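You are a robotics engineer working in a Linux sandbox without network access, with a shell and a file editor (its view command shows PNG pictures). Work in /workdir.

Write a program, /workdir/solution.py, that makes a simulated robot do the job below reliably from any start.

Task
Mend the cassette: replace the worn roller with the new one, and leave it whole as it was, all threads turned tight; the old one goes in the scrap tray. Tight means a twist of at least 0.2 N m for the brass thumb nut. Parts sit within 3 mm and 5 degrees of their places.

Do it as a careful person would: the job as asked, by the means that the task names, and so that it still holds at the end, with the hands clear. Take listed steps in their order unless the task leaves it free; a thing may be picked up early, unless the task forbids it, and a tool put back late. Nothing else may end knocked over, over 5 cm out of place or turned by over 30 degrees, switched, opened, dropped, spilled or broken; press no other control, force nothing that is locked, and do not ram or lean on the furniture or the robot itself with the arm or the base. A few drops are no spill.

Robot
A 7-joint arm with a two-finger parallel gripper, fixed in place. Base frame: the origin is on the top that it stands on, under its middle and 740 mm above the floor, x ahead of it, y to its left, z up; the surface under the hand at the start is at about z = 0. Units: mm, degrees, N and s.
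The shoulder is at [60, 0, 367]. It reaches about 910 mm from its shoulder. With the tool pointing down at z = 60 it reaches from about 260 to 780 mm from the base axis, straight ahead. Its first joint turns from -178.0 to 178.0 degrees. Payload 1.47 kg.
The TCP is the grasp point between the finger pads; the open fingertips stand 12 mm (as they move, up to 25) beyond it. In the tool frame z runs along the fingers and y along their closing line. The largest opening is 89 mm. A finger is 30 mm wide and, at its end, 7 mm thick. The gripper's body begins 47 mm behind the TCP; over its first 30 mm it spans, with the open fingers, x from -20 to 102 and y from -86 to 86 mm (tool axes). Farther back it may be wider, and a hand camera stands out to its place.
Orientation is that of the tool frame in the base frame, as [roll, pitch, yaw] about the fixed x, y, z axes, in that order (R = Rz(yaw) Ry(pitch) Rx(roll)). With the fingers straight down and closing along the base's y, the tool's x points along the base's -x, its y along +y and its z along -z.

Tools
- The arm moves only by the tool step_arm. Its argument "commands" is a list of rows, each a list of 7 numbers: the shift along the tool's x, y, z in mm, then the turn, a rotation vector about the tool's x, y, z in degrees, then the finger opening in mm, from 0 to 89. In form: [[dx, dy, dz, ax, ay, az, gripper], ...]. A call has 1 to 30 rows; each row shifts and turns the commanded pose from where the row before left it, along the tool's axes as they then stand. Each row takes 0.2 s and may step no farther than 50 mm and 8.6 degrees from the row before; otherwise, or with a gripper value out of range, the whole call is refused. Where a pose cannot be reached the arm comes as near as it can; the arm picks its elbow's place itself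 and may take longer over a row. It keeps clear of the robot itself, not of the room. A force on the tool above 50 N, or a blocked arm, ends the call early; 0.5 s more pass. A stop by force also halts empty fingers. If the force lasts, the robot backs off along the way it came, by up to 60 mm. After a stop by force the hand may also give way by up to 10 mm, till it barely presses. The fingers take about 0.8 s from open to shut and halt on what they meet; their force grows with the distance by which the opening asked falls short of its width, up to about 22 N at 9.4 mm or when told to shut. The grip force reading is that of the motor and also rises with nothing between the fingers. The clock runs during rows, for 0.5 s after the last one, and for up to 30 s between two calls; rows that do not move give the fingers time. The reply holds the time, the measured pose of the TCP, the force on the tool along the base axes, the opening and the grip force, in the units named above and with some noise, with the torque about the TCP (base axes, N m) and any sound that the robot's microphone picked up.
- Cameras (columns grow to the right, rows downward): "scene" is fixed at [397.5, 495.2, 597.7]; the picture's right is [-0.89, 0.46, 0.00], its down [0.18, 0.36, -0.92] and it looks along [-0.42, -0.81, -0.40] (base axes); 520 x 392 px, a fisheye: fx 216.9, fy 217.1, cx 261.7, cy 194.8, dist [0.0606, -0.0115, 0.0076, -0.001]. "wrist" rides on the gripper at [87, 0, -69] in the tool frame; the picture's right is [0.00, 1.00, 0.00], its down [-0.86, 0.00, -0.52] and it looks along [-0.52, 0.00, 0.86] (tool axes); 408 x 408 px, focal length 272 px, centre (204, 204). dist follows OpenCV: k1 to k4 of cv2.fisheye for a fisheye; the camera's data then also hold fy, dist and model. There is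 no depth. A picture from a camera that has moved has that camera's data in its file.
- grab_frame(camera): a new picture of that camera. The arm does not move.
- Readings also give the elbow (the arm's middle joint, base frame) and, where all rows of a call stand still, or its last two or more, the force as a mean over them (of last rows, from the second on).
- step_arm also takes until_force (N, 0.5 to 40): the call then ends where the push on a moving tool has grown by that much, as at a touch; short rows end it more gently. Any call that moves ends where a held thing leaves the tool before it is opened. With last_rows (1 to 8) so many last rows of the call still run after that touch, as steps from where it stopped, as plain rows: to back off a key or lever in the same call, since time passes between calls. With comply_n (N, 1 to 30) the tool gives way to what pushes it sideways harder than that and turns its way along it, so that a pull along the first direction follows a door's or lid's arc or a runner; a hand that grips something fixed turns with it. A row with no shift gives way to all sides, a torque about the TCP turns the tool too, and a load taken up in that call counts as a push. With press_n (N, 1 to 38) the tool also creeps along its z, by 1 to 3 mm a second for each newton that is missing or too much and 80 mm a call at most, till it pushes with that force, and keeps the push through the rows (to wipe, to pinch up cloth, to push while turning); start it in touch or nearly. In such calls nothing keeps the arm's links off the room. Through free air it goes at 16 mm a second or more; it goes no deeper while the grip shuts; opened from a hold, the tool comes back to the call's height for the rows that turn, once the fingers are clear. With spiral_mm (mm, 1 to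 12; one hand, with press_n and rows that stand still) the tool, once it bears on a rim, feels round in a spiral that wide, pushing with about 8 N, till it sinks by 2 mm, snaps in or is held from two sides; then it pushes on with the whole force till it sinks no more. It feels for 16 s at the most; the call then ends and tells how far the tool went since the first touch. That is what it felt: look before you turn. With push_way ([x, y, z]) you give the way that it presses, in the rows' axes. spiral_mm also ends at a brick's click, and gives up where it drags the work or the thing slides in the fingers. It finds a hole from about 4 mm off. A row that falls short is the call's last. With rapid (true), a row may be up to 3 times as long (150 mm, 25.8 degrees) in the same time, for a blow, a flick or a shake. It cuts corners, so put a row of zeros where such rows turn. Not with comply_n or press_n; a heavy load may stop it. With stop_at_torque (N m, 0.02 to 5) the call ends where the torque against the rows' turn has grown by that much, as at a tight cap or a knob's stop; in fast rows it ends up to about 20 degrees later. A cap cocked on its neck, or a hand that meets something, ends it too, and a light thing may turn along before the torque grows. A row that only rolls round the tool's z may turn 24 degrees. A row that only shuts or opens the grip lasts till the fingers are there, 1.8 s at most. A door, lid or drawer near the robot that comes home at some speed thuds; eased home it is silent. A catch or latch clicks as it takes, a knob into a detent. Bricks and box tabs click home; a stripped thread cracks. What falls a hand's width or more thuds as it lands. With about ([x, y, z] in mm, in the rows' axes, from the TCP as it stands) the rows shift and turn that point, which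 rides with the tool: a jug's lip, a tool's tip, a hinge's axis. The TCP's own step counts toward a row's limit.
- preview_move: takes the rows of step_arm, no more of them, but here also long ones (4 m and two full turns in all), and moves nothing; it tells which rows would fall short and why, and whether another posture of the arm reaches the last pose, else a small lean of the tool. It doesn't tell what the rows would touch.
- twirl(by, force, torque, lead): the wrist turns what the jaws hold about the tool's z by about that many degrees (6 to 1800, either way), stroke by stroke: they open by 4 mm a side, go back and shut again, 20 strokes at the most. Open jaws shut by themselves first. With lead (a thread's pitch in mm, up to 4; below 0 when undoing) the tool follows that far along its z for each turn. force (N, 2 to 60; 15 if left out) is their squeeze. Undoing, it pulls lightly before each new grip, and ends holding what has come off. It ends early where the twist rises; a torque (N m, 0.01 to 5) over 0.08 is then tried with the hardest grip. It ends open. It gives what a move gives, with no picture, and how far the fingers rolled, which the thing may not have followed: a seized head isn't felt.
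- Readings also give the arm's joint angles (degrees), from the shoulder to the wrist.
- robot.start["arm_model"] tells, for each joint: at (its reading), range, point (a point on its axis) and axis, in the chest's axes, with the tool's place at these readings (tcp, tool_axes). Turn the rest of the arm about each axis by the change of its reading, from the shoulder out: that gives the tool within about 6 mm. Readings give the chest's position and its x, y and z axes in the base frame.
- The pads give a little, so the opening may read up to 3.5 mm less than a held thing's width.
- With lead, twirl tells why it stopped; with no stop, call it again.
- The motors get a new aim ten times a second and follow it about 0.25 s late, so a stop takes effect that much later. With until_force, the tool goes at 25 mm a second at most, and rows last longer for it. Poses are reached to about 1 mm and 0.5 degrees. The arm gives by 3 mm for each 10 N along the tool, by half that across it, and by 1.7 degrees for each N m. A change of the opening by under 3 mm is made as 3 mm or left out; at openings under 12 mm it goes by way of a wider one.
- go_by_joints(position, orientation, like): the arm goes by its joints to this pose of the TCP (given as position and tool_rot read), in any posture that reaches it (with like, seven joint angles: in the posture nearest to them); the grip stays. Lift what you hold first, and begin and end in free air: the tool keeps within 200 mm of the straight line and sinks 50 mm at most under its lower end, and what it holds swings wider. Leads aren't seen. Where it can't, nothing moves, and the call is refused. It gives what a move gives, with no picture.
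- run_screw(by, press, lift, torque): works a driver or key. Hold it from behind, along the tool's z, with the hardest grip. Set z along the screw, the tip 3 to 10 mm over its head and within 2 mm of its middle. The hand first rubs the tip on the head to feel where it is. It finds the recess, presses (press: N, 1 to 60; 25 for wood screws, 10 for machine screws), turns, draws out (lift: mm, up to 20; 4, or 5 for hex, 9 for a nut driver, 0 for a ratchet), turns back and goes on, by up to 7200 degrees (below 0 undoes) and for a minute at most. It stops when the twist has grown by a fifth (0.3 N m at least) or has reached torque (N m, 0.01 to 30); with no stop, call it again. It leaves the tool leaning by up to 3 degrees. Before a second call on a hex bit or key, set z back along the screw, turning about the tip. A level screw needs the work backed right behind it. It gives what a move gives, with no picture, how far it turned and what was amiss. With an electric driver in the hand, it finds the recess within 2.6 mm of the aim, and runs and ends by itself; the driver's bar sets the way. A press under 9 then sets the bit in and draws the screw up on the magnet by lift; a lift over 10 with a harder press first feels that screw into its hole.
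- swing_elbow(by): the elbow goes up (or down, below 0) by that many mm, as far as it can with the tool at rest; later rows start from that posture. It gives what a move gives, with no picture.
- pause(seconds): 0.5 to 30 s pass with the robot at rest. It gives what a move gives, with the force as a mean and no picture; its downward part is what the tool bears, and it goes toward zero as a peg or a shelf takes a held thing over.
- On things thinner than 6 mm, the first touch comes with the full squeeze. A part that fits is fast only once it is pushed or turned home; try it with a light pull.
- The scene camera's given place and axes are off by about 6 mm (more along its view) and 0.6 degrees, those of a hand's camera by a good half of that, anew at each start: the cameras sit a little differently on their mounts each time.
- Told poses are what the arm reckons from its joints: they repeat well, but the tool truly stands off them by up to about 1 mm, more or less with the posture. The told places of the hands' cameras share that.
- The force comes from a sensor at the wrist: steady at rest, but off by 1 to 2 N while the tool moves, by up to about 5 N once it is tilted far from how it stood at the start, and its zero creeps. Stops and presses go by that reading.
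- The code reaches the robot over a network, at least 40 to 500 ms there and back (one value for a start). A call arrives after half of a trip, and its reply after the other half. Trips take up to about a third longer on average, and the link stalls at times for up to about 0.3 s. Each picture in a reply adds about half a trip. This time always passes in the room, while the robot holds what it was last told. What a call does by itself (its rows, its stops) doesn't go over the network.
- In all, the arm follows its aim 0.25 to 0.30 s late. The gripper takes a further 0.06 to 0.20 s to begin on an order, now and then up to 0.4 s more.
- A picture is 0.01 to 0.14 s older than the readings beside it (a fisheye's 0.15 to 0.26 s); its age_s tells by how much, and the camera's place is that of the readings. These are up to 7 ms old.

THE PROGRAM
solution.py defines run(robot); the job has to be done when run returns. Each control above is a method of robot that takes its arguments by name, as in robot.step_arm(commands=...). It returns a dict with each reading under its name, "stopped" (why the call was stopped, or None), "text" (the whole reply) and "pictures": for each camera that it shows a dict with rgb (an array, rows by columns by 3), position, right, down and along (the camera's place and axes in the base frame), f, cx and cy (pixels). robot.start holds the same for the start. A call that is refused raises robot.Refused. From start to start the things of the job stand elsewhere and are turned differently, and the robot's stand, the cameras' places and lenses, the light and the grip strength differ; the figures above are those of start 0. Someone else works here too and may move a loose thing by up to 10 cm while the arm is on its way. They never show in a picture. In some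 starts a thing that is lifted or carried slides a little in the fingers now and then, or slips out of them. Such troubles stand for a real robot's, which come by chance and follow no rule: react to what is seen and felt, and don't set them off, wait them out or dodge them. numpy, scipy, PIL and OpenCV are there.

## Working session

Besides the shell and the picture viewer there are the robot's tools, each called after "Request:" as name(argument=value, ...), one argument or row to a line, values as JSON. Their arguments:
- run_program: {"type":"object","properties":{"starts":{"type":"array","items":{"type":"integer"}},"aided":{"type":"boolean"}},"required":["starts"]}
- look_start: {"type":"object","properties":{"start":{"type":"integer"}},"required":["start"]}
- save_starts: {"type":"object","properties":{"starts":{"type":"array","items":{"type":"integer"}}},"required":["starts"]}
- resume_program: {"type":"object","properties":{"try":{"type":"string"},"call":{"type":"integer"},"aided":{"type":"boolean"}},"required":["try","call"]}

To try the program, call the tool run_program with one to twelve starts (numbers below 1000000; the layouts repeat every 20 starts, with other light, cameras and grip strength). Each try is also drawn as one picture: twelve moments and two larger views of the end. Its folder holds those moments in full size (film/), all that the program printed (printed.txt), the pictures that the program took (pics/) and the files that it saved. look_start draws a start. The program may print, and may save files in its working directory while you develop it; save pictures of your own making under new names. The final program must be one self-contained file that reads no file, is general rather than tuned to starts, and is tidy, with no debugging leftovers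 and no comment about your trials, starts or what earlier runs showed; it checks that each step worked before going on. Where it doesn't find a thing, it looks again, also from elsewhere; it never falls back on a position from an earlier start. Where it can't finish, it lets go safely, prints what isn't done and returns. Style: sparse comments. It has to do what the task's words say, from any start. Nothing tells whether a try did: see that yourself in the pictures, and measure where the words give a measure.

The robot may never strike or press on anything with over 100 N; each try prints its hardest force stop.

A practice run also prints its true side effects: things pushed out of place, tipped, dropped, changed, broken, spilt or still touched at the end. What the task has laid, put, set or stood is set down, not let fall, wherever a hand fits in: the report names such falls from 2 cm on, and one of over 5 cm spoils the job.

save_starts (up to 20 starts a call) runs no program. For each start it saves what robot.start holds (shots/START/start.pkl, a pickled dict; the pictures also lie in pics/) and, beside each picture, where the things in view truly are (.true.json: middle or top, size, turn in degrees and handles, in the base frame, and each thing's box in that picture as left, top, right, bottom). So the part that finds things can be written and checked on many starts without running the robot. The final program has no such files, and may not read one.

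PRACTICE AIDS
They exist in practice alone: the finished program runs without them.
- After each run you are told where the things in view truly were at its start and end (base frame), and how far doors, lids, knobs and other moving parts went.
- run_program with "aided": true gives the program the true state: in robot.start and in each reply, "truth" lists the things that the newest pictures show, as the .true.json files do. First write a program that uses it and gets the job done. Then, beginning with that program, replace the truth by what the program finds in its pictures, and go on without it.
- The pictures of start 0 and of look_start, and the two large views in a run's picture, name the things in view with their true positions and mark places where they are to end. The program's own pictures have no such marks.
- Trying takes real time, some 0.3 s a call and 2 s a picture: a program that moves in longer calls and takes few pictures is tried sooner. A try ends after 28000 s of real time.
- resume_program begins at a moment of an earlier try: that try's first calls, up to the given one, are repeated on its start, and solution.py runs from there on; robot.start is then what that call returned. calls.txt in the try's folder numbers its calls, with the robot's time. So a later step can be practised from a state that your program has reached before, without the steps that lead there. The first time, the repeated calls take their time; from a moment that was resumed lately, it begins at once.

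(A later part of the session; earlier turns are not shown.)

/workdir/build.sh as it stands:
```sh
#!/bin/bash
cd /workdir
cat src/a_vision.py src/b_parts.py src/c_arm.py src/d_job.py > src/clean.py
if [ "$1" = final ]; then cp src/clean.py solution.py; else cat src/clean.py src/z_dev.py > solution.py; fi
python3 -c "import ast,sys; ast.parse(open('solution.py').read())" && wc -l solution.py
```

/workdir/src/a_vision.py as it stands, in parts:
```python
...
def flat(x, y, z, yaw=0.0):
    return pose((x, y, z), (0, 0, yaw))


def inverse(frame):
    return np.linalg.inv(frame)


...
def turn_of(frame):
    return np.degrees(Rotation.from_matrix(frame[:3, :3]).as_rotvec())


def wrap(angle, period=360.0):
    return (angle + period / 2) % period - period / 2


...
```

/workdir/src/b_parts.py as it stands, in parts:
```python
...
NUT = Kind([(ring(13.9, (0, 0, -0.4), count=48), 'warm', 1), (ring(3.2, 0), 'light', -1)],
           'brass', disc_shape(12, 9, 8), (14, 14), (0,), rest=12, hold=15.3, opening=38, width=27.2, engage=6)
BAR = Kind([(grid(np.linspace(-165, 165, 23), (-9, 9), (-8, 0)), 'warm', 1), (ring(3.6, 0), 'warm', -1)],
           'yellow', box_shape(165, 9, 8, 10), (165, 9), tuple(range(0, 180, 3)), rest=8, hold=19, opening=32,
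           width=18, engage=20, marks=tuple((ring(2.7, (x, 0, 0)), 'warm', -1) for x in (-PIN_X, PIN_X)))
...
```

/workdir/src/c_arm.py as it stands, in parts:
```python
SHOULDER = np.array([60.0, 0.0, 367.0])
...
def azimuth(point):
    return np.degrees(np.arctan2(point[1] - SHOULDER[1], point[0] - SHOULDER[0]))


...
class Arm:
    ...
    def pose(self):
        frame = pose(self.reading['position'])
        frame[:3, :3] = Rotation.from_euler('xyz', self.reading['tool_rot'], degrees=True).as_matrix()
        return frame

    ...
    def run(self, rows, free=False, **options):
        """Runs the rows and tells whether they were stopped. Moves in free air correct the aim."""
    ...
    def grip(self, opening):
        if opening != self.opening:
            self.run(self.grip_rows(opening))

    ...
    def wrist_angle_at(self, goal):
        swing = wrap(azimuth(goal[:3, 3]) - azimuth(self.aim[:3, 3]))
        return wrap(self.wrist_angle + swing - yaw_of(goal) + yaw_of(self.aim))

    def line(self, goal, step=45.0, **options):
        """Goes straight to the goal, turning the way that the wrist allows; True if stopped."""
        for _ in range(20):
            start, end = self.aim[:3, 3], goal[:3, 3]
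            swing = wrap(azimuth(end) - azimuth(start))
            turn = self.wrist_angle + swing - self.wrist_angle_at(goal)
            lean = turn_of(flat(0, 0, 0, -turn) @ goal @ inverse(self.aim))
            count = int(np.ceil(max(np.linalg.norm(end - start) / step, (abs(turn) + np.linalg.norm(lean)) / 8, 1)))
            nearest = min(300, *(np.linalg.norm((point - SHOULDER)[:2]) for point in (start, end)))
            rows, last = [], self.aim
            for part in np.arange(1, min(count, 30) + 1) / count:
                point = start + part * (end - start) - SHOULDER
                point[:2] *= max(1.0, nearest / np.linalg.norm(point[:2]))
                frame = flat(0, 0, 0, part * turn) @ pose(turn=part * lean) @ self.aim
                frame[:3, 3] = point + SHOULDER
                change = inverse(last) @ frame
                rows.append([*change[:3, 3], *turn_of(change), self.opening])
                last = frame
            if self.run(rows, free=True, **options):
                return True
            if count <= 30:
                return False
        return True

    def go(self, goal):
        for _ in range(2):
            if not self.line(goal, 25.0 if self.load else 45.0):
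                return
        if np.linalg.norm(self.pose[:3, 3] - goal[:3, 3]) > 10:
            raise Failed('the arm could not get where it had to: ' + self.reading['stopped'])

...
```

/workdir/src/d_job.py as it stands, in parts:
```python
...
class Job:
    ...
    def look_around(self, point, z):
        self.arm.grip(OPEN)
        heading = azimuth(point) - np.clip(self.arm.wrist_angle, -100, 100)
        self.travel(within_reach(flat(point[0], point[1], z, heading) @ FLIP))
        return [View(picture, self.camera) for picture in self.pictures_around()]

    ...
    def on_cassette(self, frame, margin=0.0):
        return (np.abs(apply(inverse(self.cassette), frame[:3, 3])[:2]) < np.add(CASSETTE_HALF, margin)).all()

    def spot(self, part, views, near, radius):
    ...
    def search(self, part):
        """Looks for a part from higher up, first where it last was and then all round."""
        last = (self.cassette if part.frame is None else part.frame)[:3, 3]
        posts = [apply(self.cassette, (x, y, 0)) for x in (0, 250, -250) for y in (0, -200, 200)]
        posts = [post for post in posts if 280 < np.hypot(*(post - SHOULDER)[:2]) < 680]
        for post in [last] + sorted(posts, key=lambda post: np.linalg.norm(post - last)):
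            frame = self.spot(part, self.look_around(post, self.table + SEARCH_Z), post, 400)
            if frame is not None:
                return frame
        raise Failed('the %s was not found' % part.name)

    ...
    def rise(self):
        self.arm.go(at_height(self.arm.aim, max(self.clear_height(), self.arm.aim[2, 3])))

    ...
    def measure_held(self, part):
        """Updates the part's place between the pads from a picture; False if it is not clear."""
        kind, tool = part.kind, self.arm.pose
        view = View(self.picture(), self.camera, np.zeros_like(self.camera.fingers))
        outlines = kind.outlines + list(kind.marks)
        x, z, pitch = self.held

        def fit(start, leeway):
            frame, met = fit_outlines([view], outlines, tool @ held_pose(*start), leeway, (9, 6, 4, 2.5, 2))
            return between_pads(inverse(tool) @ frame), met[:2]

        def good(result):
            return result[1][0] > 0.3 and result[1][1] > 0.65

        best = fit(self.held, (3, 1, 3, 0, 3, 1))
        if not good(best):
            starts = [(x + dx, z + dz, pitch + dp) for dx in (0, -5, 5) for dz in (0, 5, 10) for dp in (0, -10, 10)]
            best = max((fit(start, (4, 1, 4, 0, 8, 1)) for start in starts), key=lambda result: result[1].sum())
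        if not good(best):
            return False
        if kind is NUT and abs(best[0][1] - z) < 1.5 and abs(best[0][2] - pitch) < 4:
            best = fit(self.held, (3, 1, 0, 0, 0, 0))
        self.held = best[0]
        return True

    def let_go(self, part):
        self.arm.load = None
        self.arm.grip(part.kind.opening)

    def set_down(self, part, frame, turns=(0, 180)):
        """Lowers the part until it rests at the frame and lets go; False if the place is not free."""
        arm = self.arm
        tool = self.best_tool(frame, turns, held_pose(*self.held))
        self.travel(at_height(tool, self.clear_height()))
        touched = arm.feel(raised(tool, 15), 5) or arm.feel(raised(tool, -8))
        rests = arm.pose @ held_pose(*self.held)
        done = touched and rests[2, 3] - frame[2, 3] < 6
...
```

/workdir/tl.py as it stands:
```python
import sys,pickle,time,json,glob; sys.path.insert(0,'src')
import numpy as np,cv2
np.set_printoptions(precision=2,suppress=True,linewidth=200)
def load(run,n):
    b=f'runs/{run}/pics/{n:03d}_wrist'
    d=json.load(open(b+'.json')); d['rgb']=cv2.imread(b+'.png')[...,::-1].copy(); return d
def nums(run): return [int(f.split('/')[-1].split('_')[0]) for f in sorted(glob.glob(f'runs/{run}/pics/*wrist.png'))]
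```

```bash
cd /workdir; cut -c1-230 runs/013_start12/log.txt | sed -n '18,62p;120,200p'
```

```text
18 PIC picture<pictures_around<look_around<survey 
19 t22 go<travel<look_around<survey 5 [329.9, 190.1, 419.7] [179.9, 0.1, 135.0] F [0.0, 0.0, 0.1] M 0.0 w 88.8 0.1 j [43, -29, -6, 129, -3, 80, -96] 
20 t24 go<travel<look_around<survey 6 [329.8, 189.2, 170.3] [-179.9, 0.0, 135.1] F [0.0, 0.2, 0.1] M 0.0 w 88.8 0.1 j [43, -9, -8, 156, -2, 32, -98] 
21 t25 roll_to<pictures_around<look_around<survey 2 [329.8, 189.6, 169.9] [179.9, 0.1, 172.4] F [0.0, 0.0, 0.0] M 0.0 w 88.8 0.1 j [46, -9, -12, 156, -3, 32, -134] 
22 PIC picture<pictures_around<look_around<survey 
23 t27 roll_to<pictures_around<look_around<survey 4 [329.6, 189.5, 169.9] [179.9, 0.1, 82.2] F [0.0, 0.1, 0.0] M 0.0 w 88.8 0.0 j [36, -9, -1, 156, 0, 32, -46] 
24 PIC picture<pictures_around<look_around<survey 
25 t29 roll_to<pictures_around<look_around<survey 4 [330.0, 190.1, 169.6] [179.9, 0.2, -9.4] F [0.1, 0.1, 0.2] M 0.01 w 88.8 0.0 j [26, -9, 9, 156, 2, 32, 42] 
26 PIC picture<pictures_around<look_around<survey 
27 t31 roll_to<pictures_around<look_around<survey 4 [329.8, 189.9, 169.9] [-180.0, 0.1, -102.1] F [-0.1, 0.1, -0.2] M 0.0 w 88.8 0.0 j [20, -9, 15, 156, 4, 32, 133] 
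28 PIC picture<pictures_around<look_around<survey 
29 t35 go<travel<survey 13 [330.6, 120.1, 170.1] [179.8, 0.0, 0.5] F [-0.2, 0.4, 0.2] M 0.0 w 88.8 0.0 j [27, -16, -4, 163, -2, 32, 25] 
30 PIC picture<look<survey [('roller', [280.0, -207.0, 27.0], 51.0, 79), ('keeper', [298.0, 190.0, 54.0], -90.0, 0), ('keeper', [362.0, 190.0, 54.0], -90.0, 0), ('brass ', [298.0, 190.0, 64.0], -90.0, 0), ('brass ', [362.0, 190.0,
31 t37 go<travel<survey 4 [328.8, 260.6, 169.7] [180.0, 0.2, 0.4] F [0.0, 0.0, 0.1] M 0.0 w 88.8 0.2 j [35, -1, 8, 148, 0, 33, 43] 
32 PIC picture<look<survey [('roller', [280.0, -207.0, 27.0], 51.0, 79), ('keeper', [298.0, 190.0, 54.0], -90.0, 0), ('keeper', [362.0, 190.0, 54.0], -90.0, 0), ('brass ', [298.0, 190.0, 64.0], -90.0, 0), ('brass ', [362.0, 190.0,
33 t40 grip<touch_nut<survey 1 [328.9, 260.1, 169.6] [-179.9, 0.1, 0.4] F [0.0, -0.03, 0.05] M 0.0 w 0.0 16.8 j [35, -1, 8, 148, 0, 33, 43] 
34 t43 go<travel<touch_nut<survey 12 [298.1, 189.3, 169.6] [180.0, -0.2, 90.1] F [0.0, -0.1, 0.0] M 0.0 w 0.0 17.0 j [43, -14, -5, 161, -2, 32, -50] 
35 t44 go<travel<touch_nut<survey 1 [297.6, 189.8, 135.0] [-179.9, -0.1, 89.9] F [-0.2, 0.0, 0.0] M 0.0 w 0.0 17.1 j [43, -6, -5, 162, -1, 23, -50] 
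36 t47 feel<touch_nut<survey 12 [297.6, 189.7, 99.9] [180.0, -0.2, 89.9] F [0.0, 0.1, 0.1] M 0.01 w 0.0 17.3 j [43, 2, -5, 162, 1, 14, -52] 
37 t49 feel<touch_nut<survey 26 [298.4, 189.7, 94.8] [180.0, -0.2, 89.9] F [-0.1, 0.1, 0.1] M 0.01 w 0.0 17.0 j [43, 3, -4, 162, 2, 13, -52] stopped in row 7: the force on the tool changed by as much as was asked; the commanded po
38 t50 go<touch_nut<survey 1 [298.0, 189.4, 134.5] [179.9, -0.3, 89.9] F [0.1, -0.1, 0.2] M 0.0 w 0.0 17.3 j [43, -6, -5, 162, -1, 23, -50] 
  ## touch_nut () -> 0.50 held None cpu 0.0
  ## survey () -> ((View,View,View,View),(View,View,View,View)) held None cpu 2.1
  ## spot (new roller) -> <[ 279.15 -206.41   27.5 ] y139.6> held None cpu 0.1
  ## spot (scrap tray) -> <[309.29 492.41  40.5 ] y0.1> held None cpu 0.2
  ## reserve (Kind) -> <[204.57 274.82   8.5 ] y90.1> held None cpu 0.0
  ## reserve (Kind) -> <[154.54 309.78   8.5 ] y90.1> held None cpu 0.0
  ## reserve (Kind) -> <[374.89 -80.02  12.5 ] y90.1> held None cpu 0.0
  ## reserve (Kind) -> <[ 99.51 334.73  12.5 ] y90.1> held None cpu 0.0
39 t52 grip<unscrew 1 [298.3, 189.4, 134.4] [-180.0, -0.2, 89.9] F [0.0, -0.03, -0.09] M 0.0 w 37.9 0.1 j [43, -6, -5, 162, -1, 23, -50] 
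40 t55 go<travel<unscrew 8 [361.8, 190.5, 134.2] [-179.9, -0.2, 150.2] F [0.0, 0.2, 0.0] M -0.01 w 37.9 0.0 j [41, 2, -9, 152, 1, 25, -119] 
41 t56 go<travel<unscrew 1 [361.8, 189.6, 125.3] [-179.9, -0.2, 150.0] F [0.0, 0.2, 0.0] M 0.0 w 37.9 0.0 j [41, 4, -9, 152, 2, 23, -119] 
42 t60 feel<centre_on<unscrew 20 [361.6, 190.0, 86.1] [-180.0, -0.2, 150.0] F [0.1, 0.0, 0.0] M 0.01 w 37.9 0.0 j [40, 12, -6, 151, 5, 15, -122] 
43 t62 unscrew 3 [361.5, 190.0, 86.0] [-180.0, -0.2, 150.1] F [0.1, 0.05, -0.02] M 0.01 w 37.9 0.2 j [40, 12, -6, 152, 5, 15, -122] 
44 t69 unscrew 28 [362.0, 190.1, 86.7] [-180.0, -0.1, 171.7] F [2.12, 0.66, -5.85] M 0.03 w 27.6 21.3 j [34, 12, -2, 152, 2, 15, -141] 
45 t70 unscrew 2 [362.1, 190.2, 86.8] [179.9, -0.1, 171.7] F [-0.1, 0.0, -0.1] M 0.01 w 37.7 0.0 j [34, 12, -2, 152, 2, 15, -141] 
46 t71 feel<centre_on<unscrew 1 [362.0, 190.1, 86.6] [-180.0, -0.1, 171.7] F [-0.1, -0.1, 0.0] M 0.01 w 37.7 0.1 j [34, 12, -2, 152, 2, 15, -141] 
47 t78 unscrew 28 [361.5, 190.2, 87.3] [179.9, 0.1, 174.8] F [2.0, 0.39, -5.81] M 0.02 w 26.7 20.6 j [34, 12, -2, 152, 1, 15, -143] 
48 t80 unscrew 2 [361.5, 190.2, 87.3] [179.9, 0.1, 174.8] F [0.0, -0.1, 0.0] M 0.0 w 37.9 0.0 j [34, 12, -2, 152, 1, 15, -143] 
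49 t81 feel<centre_on<unscrew 1 [361.5, 190.2, 87.2] [179.9, 0.1, 174.8] F [0.1, -0.1, 0.0] M 0.0 w 37.9 0.0 j [34, 12, -2, 152, 1, 15, -143] 
50 t88 unscrew 28 [361.5, 190.2, 88.4] [179.9, 0.1, 174.9] F [1.76, 0.74, -5.97] M 0.02 w 27.6 21.0 j [36, 11, -3, 152, 2, 15, -144] 
51 t90 unscrew 2 [361.5, 190.2, 88.4] [179.9, 0.1, 174.8] F [-0.1, 0.0, 0.0] M 0.0 w 37.7 0.0 j [36, 11, -3, 152, 2, 15, -144] 
52 t91 feel<centre_on<unscrew 1 [361.5, 190.2, 88.3] [179.9, 0.1, 174.8] F [-0.1, 0.1, 0.0] M 0.0 w 37.7 0.0 j [36, 11, -3, 152, 2, 15, -144] 
53 t98 unscrew 29 [361.9, 190.2, 88.8] [-180.0, -0.1, 174.4] F [3.15, 0.98, -8.11] M -0.01 w 26.7 20.7 j [36, 11, -3, 152, 3, 16, -144] 
54 t100 unscrew 2 [360.8, 190.2, 89.3] [179.9, -0.1, 174.1] F [0.0, -0.1, -0.1] M 0.0 w 37.9 0.0 j [36, 11, -3, 152, 3, 16, -144] 
107 t258 grip<let_go<set_down<park 1 [99.8, 335.7, 27.4] [-180.0, 0.1, 90.1] F [-0.21, 0.14, 0.06] M 0.0 w 37.7 0.0 j [46, 29, 24, 147, -62, 13, 40] 
108 t259 go<rise<set_down<park 3 [99.3, 335.6, 122.2] [179.9, 0.1, 90.1] F [-0.3, 0.2, 0.2] M 0.0 w 37.7 0.0 j [12, 5, 67, 155, -14, 22, 3] 
  ## set_down (thumb nut) -> True held (-1.17,15.30,-0.00) cpu 0.0
109 t261 grip<close_on<lift_out 1 [99.3, 335.8, 122.2] [179.9, 0.2, 90.1] F [-0.35, 0.18, 0.13] M 0.0 w 31.6 0.0 j [12, 5, 67, 155, -14, 22, 3] 
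110 t263 go<travel<close_on<lift_out 7 [361.9, 188.9, 122.3] [-179.9, 0.1, 90.1] F [-0.5, -0.1, 0.0] M 0.0 w 31.6 0.0 j [-15, 6, 45, 152, -12, 23, -49] 
111 t265 feel<close_on<lift_out 7 [361.1, 190.7, 90.2] [180.0, 0.1, 90.1] F [-0.2, -0.1, -0.1] M 0.01 w 31.6 0.1 j [-8, 14, 35, 151, -27, 18, -37] 
112 t267 feel<close_on<lift_out 7 [361.5, 189.9, 77.4] [180.0, 0.1, 90.1] F [-0.2, 0.1, 0.0] M 0.01 w 31.6 0.1 j [-5, 17, 31, 150, -32, 17, -33] 
113 t269 grip<close_on<lift_out 1 [361.5, 189.8, 77.5] [180.0, 0.1, 90.1] F [-0.14, -0.03, 0.17] M 0.02 w 18.1 20.8 j [-5, 17, 31, 150, -32, 17, -33] 
  ## close_on (keeper bar) -> True held (0.20,19.00,0.10) cpu 0.0
114 t271 feel<lift_out 8 [361.1, 190.1, 101.2] [180.0, 0.2, 90.1] F [-0.1, 0.2, -1.2] M 0.0 w 18.1 20.5 j [-10, 12, 39, 151, -22, 20, -41] 
115 t272 go<rise<lift_out 1 [361.1, 190.0, 123.0] [180.0, 0.1, 90.1] F [-0.3, 0.2, -1.1] M 0.0 w 18.1 20.5 j [-15, 6, 45, 152, -12, 23, -48] 
  ## lift_out (keeper bar) -> None held (0.20,19.00,0.10) cpu 0.0
116 PIC picture<measure_held<park [('roller', [280.0, -207.0, 27.0], 51.0, 79), ('keeper', [298.0, 190.0, 54.0], -90.0, 0), ('keeper', [361.0, 190.0, 100.0], -90.0, 0), ('brass ', [100.0, 336.0, 6.0], -60.0, 0), ('brass ', [374.0,
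  ## measure_held (keeper bar) -> True held (1.04,18.37,0.13) cpu 0.0
117 t275 go<travel<set_down<park 8 [204.0, 273.9, 122.6] [180.0, 0.2, 90.1] F [0.3, 0.3, -1.0] M 0.0 w 18.1 20.4 j [0, -5, 66, 161, 13, 21, -37] 
118 t279 feel<set_down<park 17 [204.7, 274.1, 42.7] [179.9, 0.1, 90.1] F [-0.1, 0.4, -1.1] M 0.0 w 18.1 20.8 j [25, 22, 24, 154, -59, 10, 16] 
119 t282 feel<set_down<park 16 [205.5, 273.8, 27.5] [179.9, 0.1, 90.1] F [-0.4, -0.2, 0.5] M -0.02 w 18.1 20.9 j [28, 26, 20, 151, -68, 9, 24] stopped in row 12: the force on the tool changed by as much as was asked; the commanded
120 t284 grip<let_go<set_down<park 1 [204.5, 273.7, 27.3] [179.9, 0.1, 90.1] F [-0.26, 0.17, -0.04] M 0.01 w 31.6 0.1 j [28, 26, 19, 151, -68, 9, 24] 
121 t285 go<rise<set_down<park 3 [204.4, 274.0, 122.9] [179.9, -0.1, 90.2] F [-0.1, 0.1, 0.0] M 0.01 w 31.6 0.0 j [-5, -7, 71, 161, 18, 21, -40] 
  ## set_down (keeper bar) -> True held (1.04,18.37,0.13) cpu 0.0
122 t287 go<travel<close_on<lift_out 3 [298.0, 190.0, 122.7] [-180.0, -0.1, 90.1] F [-0.1, 0.2, -0.1] M 0.01 w 31.6 0.1 j [-13, -5, 55, 162, 13, 21, -60] 
123 t289 feel<close_on<lift_out 7 [297.3, 190.3, 89.5] [179.9, -0.1, 90.1] F [0.0, 0.2, 0.1] M 0.01 w 31.6 0.0 j [-16, 8, 48, 161, -27, 14, -32] 
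124 t291 feel<close_on<lift_out 7 [297.7, 190.2, 77.5] [-180.0, -0.1, 90.1] F [-0.3, 0.3, -0.1] M 0.01 w 31.6 0.0 j [-9, 12, 38, 160, -37, 12, -24] 
125 t293 grip<close_on<lift_out 1 [297.7, 190.3, 77.6] [179.9, -0.1, 90.1] F [-0.36, 0.14, 0.1] M 0.0 w 18.1 21.4 j [-9, 12, 38, 160, -37, 12, -24] 
  ## close_on (keeper bar) -> True held (-0.43,19.10,-0.10) cpu 0.0
126 t295 feel<lift_out 8 [297.4, 189.6, 101.6] [-180.0, -0.1, 90.1] F [-0.2, -0.1, -1.4] M 0.0 w 18.1 21.1 j [-23, 4, 58, 162, -12, 15, -42] 
127 t296 go<rise<lift_out 1 [297.1, 190.1, 123.2] [179.9, 0.3, 90.1] F [-0.2, 0.0, -0.8] M 0.01 w 18.1 20.4 j [-21, -7, 65, 162, 17, 21, -63] 
  ## lift_out (keeper bar) -> None held (-0.43,19.10,-0.10) cpu 0.0
128 PIC picture<measure_held<park [('roller', [280.0, -207.0, 27.0], 51.0, 79), ('keeper', [298.0, 190.0, 100.0], -90.0, 0), ('keeper', [206.0, 274.0, 4.0], -90.0, 0), ('brass ', [100.0, 336.0, 6.0], -60.0, 0), ('brass ', [374.0, 
  ## measure_held (keeper bar) -> True held (0.45,18.81,-0.23) cpu 0.4
129 t300 go<travel<set_down<park 8 [154.5, 309.7, 122.4] [179.9, -0.1, 90.0] F [0.0, 0.3, -1.3] M 0.01 w 18.1 21.3 j [-14, -8, 91, 158, 21, 22, -32] 
130 t304 feel<set_down<park 17 [154.5, 309.3, 42.1] [179.9, 0.0, 90.0] F [-0.1, 0.1, -1.5] M 0.02 w 18.1 20.7 j [-62, -25, 148, 150, 63, 14, -64] 
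131 t307 feel<set_down<park 16 [154.3, 310.0, 26.9] [180.0, -0.1, 90.0] F [-0.1, -0.3, 0.4] M 0.04 w 18.1 21.6 j [-66, -29, 152, 148, 69, 13, -69] stopped in row 13: the force on the tool changed by as much as was asked; the comma
132 t308 grip<let_go<set_down<park 1 [154.3, 310.0, 26.9] [180.0, -0.1, 90.0] F [-0.02, 0.12, -0.01] M 0.01 w 31.6 0.0 j [-66, -29, 152, 148, 69, 13, -69] 
133 t310 go<rise<set_down<park 3 [154.4, 309.7, 122.5] [179.9, -0.3, 90.0] F [-0.1, 0.2, -0.1] M 0.01 w 31.6 0.1 j [-13, -6, 90, 158, 17, 21, -29] 
  ## set_down (keeper bar) -> True held (0.45,18.81,-0.23) cpu 0.0
134 t312 grip<close_on<lift_out 1 [154.5, 309.9, 122.6] [179.9, -0.3, 90.0] F [-0.06, 0.27, -0.13] M 0.0 w 65.7 0.1 j [-13, -6, 90, 158, 17, 21, -29] 
135 t315 go<travel<close_on<lift_out 12 [329.2, 129.7, 122.9] [-180.0, -0.2, -0.1] F [-0.1, 0.2, -0.3] M 0.02 w 65.7 0.1 j [-39, -11, 71, 162, 27, 22, 6] 
136 t318 feel<close_on<lift_out 11 [329.5, 129.6, 71.9] [179.9, -0.2, 0.0] F [-0.2, 0.1, 0.0] M 0.01 w 65.7 0.1 j [-102, -14, 139, 159, 46, 12, -8] 
137 t320 feel<close_on<lift_out 7 [329.6, 129.8, 59.1] [179.9, -0.2, 0.0] F [-0.1, 0.0, 0.0] M 0.01 w 65.7 0.0 j [-108, -18, 146, 157, 55, 11, -14] 
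138 t322 grip<close_on<lift_out 1 [329.5, 129.7, 59.1] [179.9, -0.1, 0.0] F [-0.2, 0.05, 0.41] M 0.01 w 53.6 20.8 j [-108, -18, 146, 157, 55, 11, -14] 
  ## close_on (worn roller) -> True held (0.17,14.60,-0.10) cpu 0.0
139 t324 feel<lift_out 5 [329.5, 130.0, 74.0] [179.9, -0.1, 0.0] F [0.0, 0.2, -1.3] M 0.0 w 53.6 21.0 j [-101, -14, 137, 159, 45, 13, -7] 
140 t326 go<rise<lift_out 3 [329.1, 130.1, 137.6] [179.9, 0.1, 0.0] F [-0.3, 0.1, -1.2] M 0.01 w 53.6 21.1 j [-30, -14, 62, 162, 28, 27, 5] 
  ## lift_out (worn roller) -> None held (0.17,14.60,-0.10) cpu 0.0
141 t327 go<travel<scrap 4 [329.4, 130.3, 220.6] [180.0, 0.1, 0.0] F [0.0, 0.1, -1.1] M 0.0 w 53.6 21.0 j [-19, -34, 47, 157, 31, 51, 1] 
142 t331 go<travel<scrap 15 [310.7, 493.1, 219.5] [179.9, 0.1, -0.1] F [0.0, 0.3, -1.0] M 0.01 w 53.6 20.3 j [-68, -37, 121, 103, 36, 60, 39] 
143 PIC picture<look<scrap [('roller', [280.0, -207.0, 27.0], 51.0, 79), ('keeper', [154.0, 310.0, 4.0], -90.0, 0), ('keeper', [206.0, 274.0, 4.0], -90.0, 0), ('brass ', [100.0, 336.0, 6.0], -60.0, 0), ('brass ', [374.0, -81.0, 6.
144 PIC picture<measure_held<scrap [('roller', [280.0, -207.0, 27.0], 51.0, 79), ('keeper', [154.0, 310.0, 4.0], -90.0, 0), ('keeper', [206.0, 274.0, 4.0], -90.0, 0), ('brass ', [100.0, 336.0, 6.0], -60.0, 0), ('brass ', [374.0, -
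  ## measure_held (worn roller) -> True held (-0.72,15.12,-0.77) cpu 0.0
145 t333 go<travel<set_down<scrap 4 [309.5, 492.3, 137.9] [179.9, -0.7, 0.0] F [-0.2, 0.3, -1.2] M 0.01 w 53.6 20.5 j [-71, -44, 128, 106, 43, 51, 35] 
146 t337 feel<set_down<scrap 16 [308.3, 492.5, 61.0] [179.9, -0.7, 0.1] F [-0.2, 0.1, -1.1] M 0.01 w 53.6 21.0 j [-76, -52, 136, 104, 50, 44, 32] 
147 t341 feel<set_down<scrap 16 [309.3, 492.8, 46.1] [179.9, -0.7, 0.1] F [-0.3, 0.3, 0.5] M 0.01 w 53.6 21.0 j [-77, -54, 137, 103, 51, 43, 31] stopped in row 13: the force on the tool changed by as much as was asked; the command
148 t342 grip<let_go<set_down<scrap 1 [309.3, 492.8, 46.1] [179.9, -0.7, 0.1] F [-0.18, 0.32, 0.17] M 0.01 w 65.9 0.1 j [-77, -54, 137, 103, 51, 43, 31] 
149 t343 go<rise<set_down<scrap 2 [308.2, 492.8, 122.4] [179.9, -0.7, 0.1] F [-0.5, 0.3, -0.1] M 0.01 w 65.9 0.2 j [-72, -46, 129, 106, 45, 50, 34] 
  ## set_down (worn roller) -> True held (-0.72,15.12,-0.77) cpu 0.0
  ## scrap (worn roller) -> True held (-0.72,15.12,-0.77) cpu 0.1
150 t344 go<travel<find<pick_up 1 [308.3, 492.7, 160.2] [179.9, -0.7, 0.1] F [0.0, 0.1, -0.2] M 0.0 w 65.9 0.1 j [-69, -42, 125, 106, 42, 53, 36] 
  ## find (new roller) RAISED Refused('row 10 steps farther than a row can; nothing moved')
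  ## pick_up (new roller) RAISED Refused('row 10 steps farther than a row can; nothing moved')
```

```bash
cd /workdir; grep -n "lift_out (worn" runs/013_start19/log.txt | head -1; awk '/lift_out \(worn/{f=1} f' runs/013_start19/log.txt | cut -c1-330 | head -24; grep '##' runs/013_start19/log.txt | cut -c1-120 | head -32
```

```text
163:  ## lift_out (worn roller) RAISED Dropped()
  ## lift_out (worn roller) RAISED Dropped()
140 t328 grip 1 [228.9, -470.2, 137.6] [-180.0, -0.3, 0.0] F [-0.06, -0.3, -0.1] M 0.0 w 65.5 0.1 j [-106, 28, 37, 120, -26, 39, -51] 
141 t329 go<rise 1 [228.9, -470.2, 137.6] [-180.0, -0.3, 0.0] F [-0.06, -0.27, -0.08] M 0.0 w 65.5 0.1 j [-106, 28, 37, 120, -26, 39, -51] 
142 t330 go<travel<find<pick_up 1 [228.3, -469.7, 160.5] [-180.0, -0.2, 0.0] F [0.0, -0.2, 0.0] M 0.0 w 65.5 0.0 j [-108, 25, 39, 120, -23, 41, -53] 
143 t331 grip<look<find<pick_up 1 [228.0, -470.5, 160.5] [-180.0, -0.2, 0.0] F [-0.03, -0.23, 0.02] M 0.0 w 88.4 0.1 j [-108, 25, 39, 120, -23, 41, -53] 
144 PIC picture<look<find<pick_up [('roller', [11.0, -494.0, 27.0], -145.0, 79), ('keeper', [60.0, -410.0, 4.0], -90.0, 0), ('keeper', [109.0, -411.0, 4.0], -90.0, 0), ('brass ', [5.0, -351.0, 6.0], -135.0, 0), ('brass ', [4.0, -412.0, 6.0], -134.0, 0), ('worn r', [230.0, -470.0, 44.0], -90.0, 0)]
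  ## spot (worn roller) -> None held (-0.27,15.30,0.10) cpu 0.0
145 t334 go<travel<look_around<search<find<pick_up 4 [228.2, -471.3, 299.7] [180.0, 0.1, 0.0] F [-0.2, -0.2, 0.0] M 0.0 w 88.4 0.2 j [-112, 10, 44, 112, -8, 60, -64] 
146 t335 go<travel<look_around<search<find<pick_up 3 [228.3, -471.0, 299.4] [-179.9, 0.1, -16.5] F [0.0, -0.4, -0.2] M 0.01 w 88.4 0.1 j [-110, 9, 42, 112, -7, 60, -48] 
147 t338 roll_to<pictures_around<look_around<search<find<pick_up 4 [228.6, -469.8, 300.6] [-180.0, 0.1, 70.1] F [-0.1, -0.2, 0.0] M 0.01 w 88.4 0.0 j [-123, 12, 56, 112, -11, 60, -131] 
148 PIC picture<pictures_around<look_around<search<find<pick_up 
149 t340 roll_to<pictures_around<look_around<search<find<pick_up 4 [228.1, -470.2, 300.8] [-179.9, 0.1, -17.0] F [-0.5, -0.2, 0.1] M -0.01 w 88.4 0.1 j [-113, 10, 45, 112, -8, 60, -47] 
150 PIC picture<pictures_around<look_around<search<find<pick_up 
151 t342 roll_to<pictures_around<look_around<search<find<pick_up 4 [228.7, -470.9, 300.9] [180.0, 0.1, -109.1] F [0.0, -0.3, 0.0] M 0.0 w 88.4 0.1 j [-106, 9, 38, 112, -6, 60, 43] 
152 PIC picture<pictures_around<look_around<search<find<pick_up 
153 t344 roll_to<pictures_around<look_around<search<find<pick_up 4 [228.4, -470.1, 300.9] [180.0, 0.1, 159.3] F [0.0, -0.2, 0.1] M 0.01 w 88.4 0.1 j [-95, 7, 26, 113, -3, 60, 133] 
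154 PIC picture<pictures_around<look_around<search<find<pick_up 
  ## spot (worn roller) -> None held (-0.27,15.30,0.10) cpu 0.1
155 t346 go<travel<look_around<search<find<pick_up 5 [228.7, -409.7, 300.6] [-179.9, 0.1, -167.3] F [-0.1, 0.0, -0.1] M 0.0 w 88.4 0.1 j [-94, -3, 26, 125, 2, 58, 98] 
156 t348 roll_to<pictures_around<look_around<search<find<pick_up 2 [229.2, -409.9, 300.6] [-179.9, 0.1, 155.4] F [0.0, -0.3, 0.1] M 0.0 w 88.4 0.0 j [-93, -3, 25, 125, 1, 58, 135] 
157 PIC picture<pictures_around<look_around<search<find<pick_up 
158 t350 roll_to<pictures_around<look_around<search<find<pick_up 4 [229.6, -409.8, 300.4] [180.0, 0.2, -113.8] F [0.0, -0.1, -0.1] M 0.01 w 88.4 0.1 j [-87, -3, 19, 125, 1, 58, 45] 
159 PIC picture<pictures_around<look_around<search<find<pick_up 
160 t352 roll_to<pictures_around<look_around<search<find<pick_up 4 [229.7, -409.9, 300.4] [-179.9, 0.1, -23.7] F [0.0, 0.0, -0.2] M 0.0 w 88.4 0.0 j [-80, -3, 13, 124, 0, 58, -44] 
  ## touch_nut () -> 0.40 held None cpu 0.0
  ## survey () -> ((View,View,View,View),(View,View,View,View)) held None cpu 2.1
  ## spot (new roller) -> <[  10.02 -494.47   27.4 ] y126.2> held None cpu 0.1
  ## spot (scrap tray) -> <[ 207.25 -110.54   40.4 ] y0.4> held None cpu 0.2
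  ## reserve (Kind) -> <[ 109.33 -410.22    8.4 ] y90.1> held None cpu 0.0
  ## reserve (Kind) -> <[  59.33 -410.28    8.4 ] y90.1> held None cpu 0.0
  ## reserve (Kind) -> <[   4.33 -410.34   12.4 ] y90.1> held None cpu 0.0
  ## reserve (Kind) -> <[   4.26 -350.34   12.4 ] y90.1> held None cpu 0.0
  ## unscrew (thumb nut) -> None held (0.00,15.30,0.00) cpu 0.1
  ## measure_held (thumb nut) -> True held (-0.96,15.30,-0.00) cpu 0.0
  ## set_down (thumb nut) -> True held (-0.96,15.30,-0.00) cpu 0.0
  ## unscrew (thumb nut) -> None held (0.00,15.30,0.00) cpu 0.1
  ## measure_held (thumb nut) -> True held (-0.61,15.30,0.00) cpu 0.0
  ## set_down (thumb nut) -> True held (-0.61,15.30,0.00) cpu 0.0
  ## close_on (keeper bar) -> True held (-0.33,19.20,0.10) cpu 0.0
  ## lift_out (keeper bar) -> None held (-0.33,19.20,0.10) cpu 0.0
  ## measure_held (keeper bar) -> False held (-0.33,19.20,0.10) cpu 0.4
  ## set_down (keeper bar) -> True held (-0.33,19.20,0.10) cpu 0.0
  ## close_on (keeper bar) -> True held (-0.32,18.20,0.20) cpu 0.0
  ## lift_out (keeper bar) -> None held (-0.32,18.20,0.20) cpu 0.0
  ## measure_held (keeper bar) -> True held (0.46,17.51,0.22) cpu 0.0
  ## set_down (keeper bar) -> True held (0.46,17.51,0.22) cpu 0.0
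  ## close_on (worn roller) -> True held (-0.27,15.30,0.10) cpu 0.0
  ## lift_out (worn roller) RAISED Dropped()
  ## spot (worn roller) -> None held (-0.27,15.30,0.10) cpu 0.0
  ## spot (worn roller) -> None held (-0.27,15.30,0.10) cpu 0.1
  ## spot (worn roller) -> None held (-0.27,15.30,0.10) cpu 0.1
  ## spot (worn roller) -> None held (-0.27,15.30,0.10) cpu 0.1
  ## spot (worn roller) -> None held (-0.27,15.30,0.10) cpu 0.1
  ## spot (worn roller) -> <[ 432.39 -524.11   27.4 ] y96.4> held (-0.27,15.30,0.10) cpu 0.2
  ## search (worn roller) -> <[ 432.39 -524.11   27.4 ] y96.4> held (-0.27,15.30,0.10) cpu 1.1
  ## spot (worn roller) -> None held (-0.27,15.30,0.10) cpu 0.0
```

View /workdir/runs/013_start19/film.png

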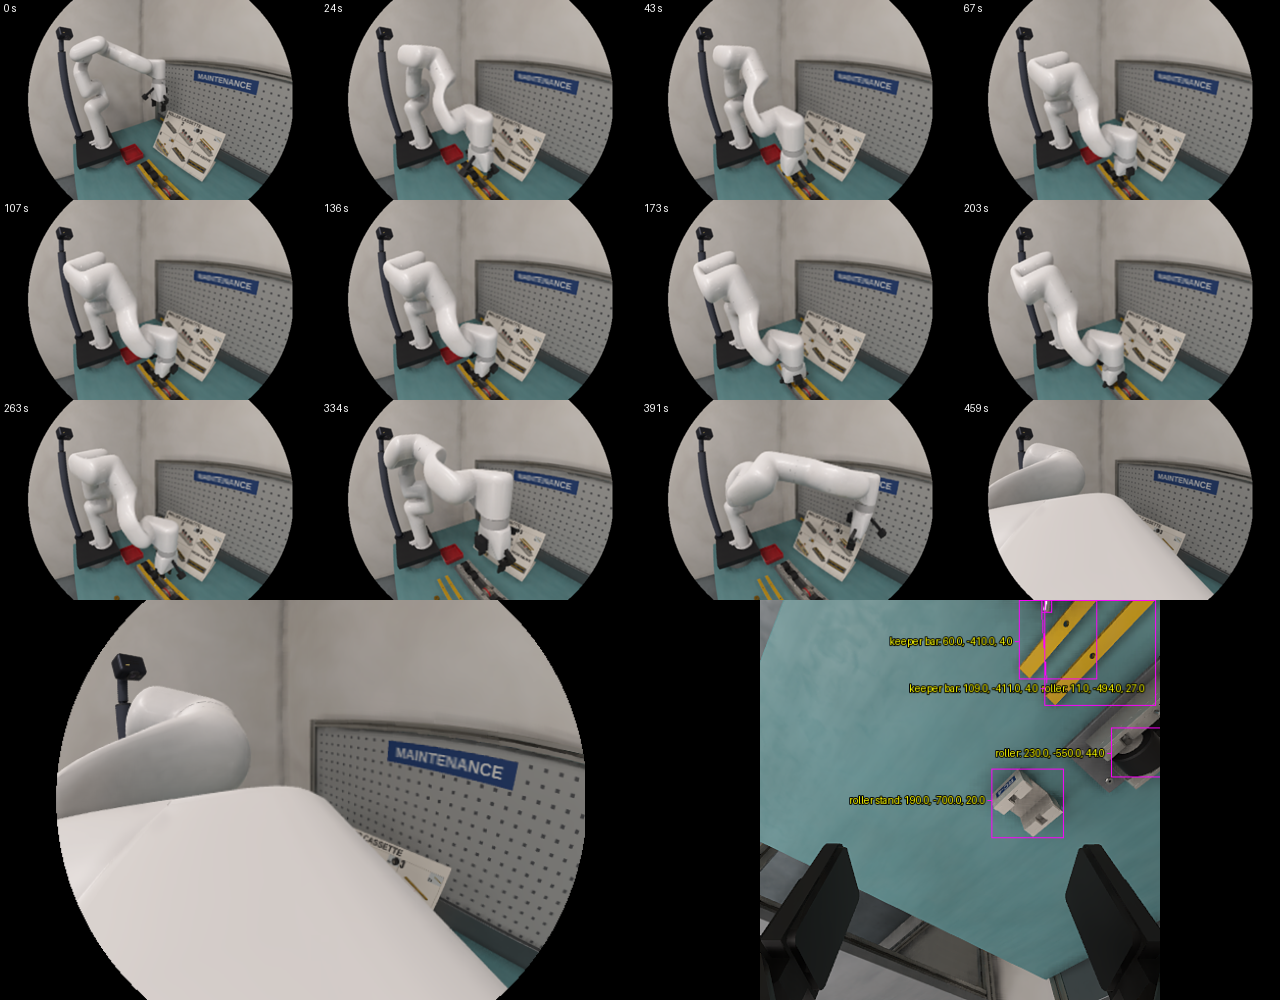

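```bash
cd /workdir; sed -n 157,163p runs/013_start19/log.txt | cut -c1-300; cat >> tl.py <<'E'
def calls(run):
    c=pickle.load(open(f'runs/{run}/calls.pkl','rb'))
    for _,_,r in c:
        for k,v in (r.get('pictures') or {}).items():
            if v['rgb'].ndim!=3: v['rgb']=cv2.imdecode(v['rgb'],1)
    return c
E
python3 - <<'E'
from tl import *
c=calls('013_start19')
print(c[139][2]['text']); print(c[139][2].keys())
import glob,json
for s in range(20):
    st=pickle.load(open(f'shots/{s}/start.pkl','rb')); print(s,st['pictures']['scene']['position'],end='; ')
E
```

```text
135 t318 feel<close_on<lift_out 11 [229.1, -470.6, 71.6] [180.0, 0.1, 0.0] F [-0.2, -0.4, 0.0] M 0.0 w 65.5 0.0 j [-100, 36, 29, 119, -34, 32, -46] 
136 t320 feel<close_on<lift_out 7 [229.6, -470.5, 60.0] [180.0, 0.1, -0.1] F [0.0, -0.4, 0.0] M 0.0 w 65.5 0.1 j [-99, 38, 28, 118, -35, 31, -45] 
137 t322 grip<close_on<lift_out 1 [229.7, -470.3, 59.7] [180.0, 0.1, 0.0] F [-0.08, -0.06, 0.12] M -0.01 w 53.6 28.1 j [-99, 38, 28, 118, -35, 31, -45] 
  ## close_on (worn roller) -> True held (-0.27,15.30,0.10) cpu 0.0
138 t324 feel<lift_out 5 [229.7, -470.4, 74.3] [180.0, 0.1, 0.0] F [-0.1, -0.3, -1.1] M 0.0 w 53.6 27.8 j [-100, 36, 29, 119, -33, 32, -46] 
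139 t326 go<rise<lift_out 3 [228.7, -470.4, 137.7] [-180.0, -0.2, -0.1] F [-0.2, -0.4, -0.1] M 0.0 w 0.0 15.2 j [-106, 28, 37, 120, -26, 39, -51] stopped in row 3: the held thing left the tool; the commanded pose is now the measured one
  ## lift_out (worn roller) RAISED Dropped()
time: 326.0
position: [228.7, -470.4, 137.7]
tool_rot: [-180.0, -0.2, -0.1]
wrist_force: [-0.2, -0.4, -0.1]
moment: [0.06, -0.02, 0.0]
width: 0.0
grip_force: 15.2
joint angles: [-106.8, 28.2, 37.3, 120.7, -26.6, 39.2, -51.7]
elbow: [40.0, -177.0, 604.9]
joints allow a turn about the tool's z of: [280.0, -140.0]
chest position: [-0.2, -0.2, 367.0]
chest axes: [[1.0, 0.0, 0.0], [0.0, 1.0, 0.0], [0.0, 0.0, 1.0]]
stopped in row 3: the held thing left the tool; the commanded pose is now the measured one
dict_keys(['stopped', 'text', 'time', 'position', 'tool_rot', 'wrist_force', 'moment', 'width', 'grip_force', 'joint angles', 'elbow', "joints allow a turn about the tool's z of", 'chest position', 'chest axes', 'stopped in row 3', 'truth', 'pictures'])
0 [397.5 495.2 597.7]; 1 [401.1 499.8 594.3]; 2 [ 54.9 499.5 756.8]; 3 [  55.1 -650.   597.2]; 4 [ 51.6 645.8 756.2]; 5 [  54.4 -648.1  756.6]; 6 [397.2 499.9 594.9]; 7 [221.7 500.9 594.5]; 8 [ 53.6 498.7 755.7]; 9 [ 50.  500.2 754.2]; 10 [400.8 645.5 756.4]; 11 [ 53.8 495.9 598.5]; 12 [401.6 645.1 597.2]; 13 [ 396.8 -498.3  755.5]; 14 [401.8 495.9 596.2]; 15 [ 396.3 -647.3  756.4]; 16 [223.7 500.1 595.5]; 17 [ 221.1 -496.2  755.7]; 18 [ 222.8 -645.2  601.8]; 19 [  53.4 -645.6  598.1]; 
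```

```bash
cd /workdir; python3 - <<'E'
s=open('src/c_arm.py').read()
a=s.index('    def line(self'); b=s.index('    def go(self')
s=s[:a]+'''    def path(self, goal, step):
        """Poses along the straight way, bent round the base, turning as the wrist allows."""
        start, end = self.aim[:3, 3], goal[:3, 3]
        turn = self.wrist_angle + wrap(azimuth(end) - azimuth(start)) - self.wrist_angle_at(goal)
        lean = turn_of(flat(0, 0, 0, -turn) @ goal @ inverse(self.aim))
        points = np.linspace(start, end, 100) - SHOULDER
        radii = np.linalg.norm(points[:, :2], axis=1)
        points[:, :2] *= np.maximum(1.0, min(300, radii[0], radii[-1]) / radii)[:, None]
        lengths = np.append(0, np.cumsum(np.linalg.norm(np.diff(points, axis=0), axis=1) + 1e-9))
        count = int(np.ceil(max(lengths[-1] / step, (abs(turn) + np.linalg.norm(lean)) / 8)))
        frames = []
        for part in np.arange(1, count + 1) / count:
            frame = flat(0, 0, 0, part * turn) @ pose(turn=part * lean) @ self.aim
            frame[:3, 3] = SHOULDER + [np.interp(part * lengths[-1], lengths, axis) for axis in points.T]
            frames.append(frame)
        return frames

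    def line(self, goal, step, **options):
        """Goes to the goal in steps of this length; True if it was stopped."""
        frames = self.path(goal, step)
        for first in range(0, len(frames), 30):
            chain = [self.aim] + frames[first:first + 30]
            changes = [inverse(before) @ after for before, after in zip(chain, chain[1:])]
            if self.run([[*change[:3, 3], *turn_of(change), self.opening] for change in changes], True, **options):
                return True
        return False

'''+s[b:]
s=s.replace("25.0 if self.load else 45.0","25.0 if self.load else 42.0")
s=s.replace("np.linalg.norm(lean)) / 8)))","np.linalg.norm(lean)) / 7.5)))")
open('src/c_arm.py','w').write(s)
s=open('src/d_job.py').read()
s=s.replace('''        if kind is NUT and abs(best[0][1] - z) < 1.5 and abs(best[0][2] - pitch) < 4:
            best = fit(self.held, (3, 1, 0, 0, 0, 0))''','''        if abs(best[0][1] - z) < 1.5 and abs(best[0][2] - pitch) < (1 if kind is BAR else 4):
            best = fit(self.held, (3, 1, 0, 0, 0, 1))''')
s=s.replace('''                self.arm.grip(part.kind.opening)
                self.rise()
            take = self.pick_up
''','''                self.arm.grip(part.kind.opening)
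                self.rise()
                if self.on_cassette(lost):
                    views = self.look_around(lost[:3, 3], self.table + 190)
                    if take != self.pick_up and self.spot(part, views, lost[:3, 3], 250) is None:
                        part.frame = part.seat
                        continue
            take = self.pick_up
''')
s=s.replace('''        for post in [last] + sorted(posts, key=lambda post: np.linalg.norm(post - last)):''','''        for post in [last] + sorted(posts, key=lambda post: np.linalg.norm(post - last))[:1]:''')
open('src/d_job.py','w').write(s)
E
./build.sh
```

```text
1089 solution.py
```

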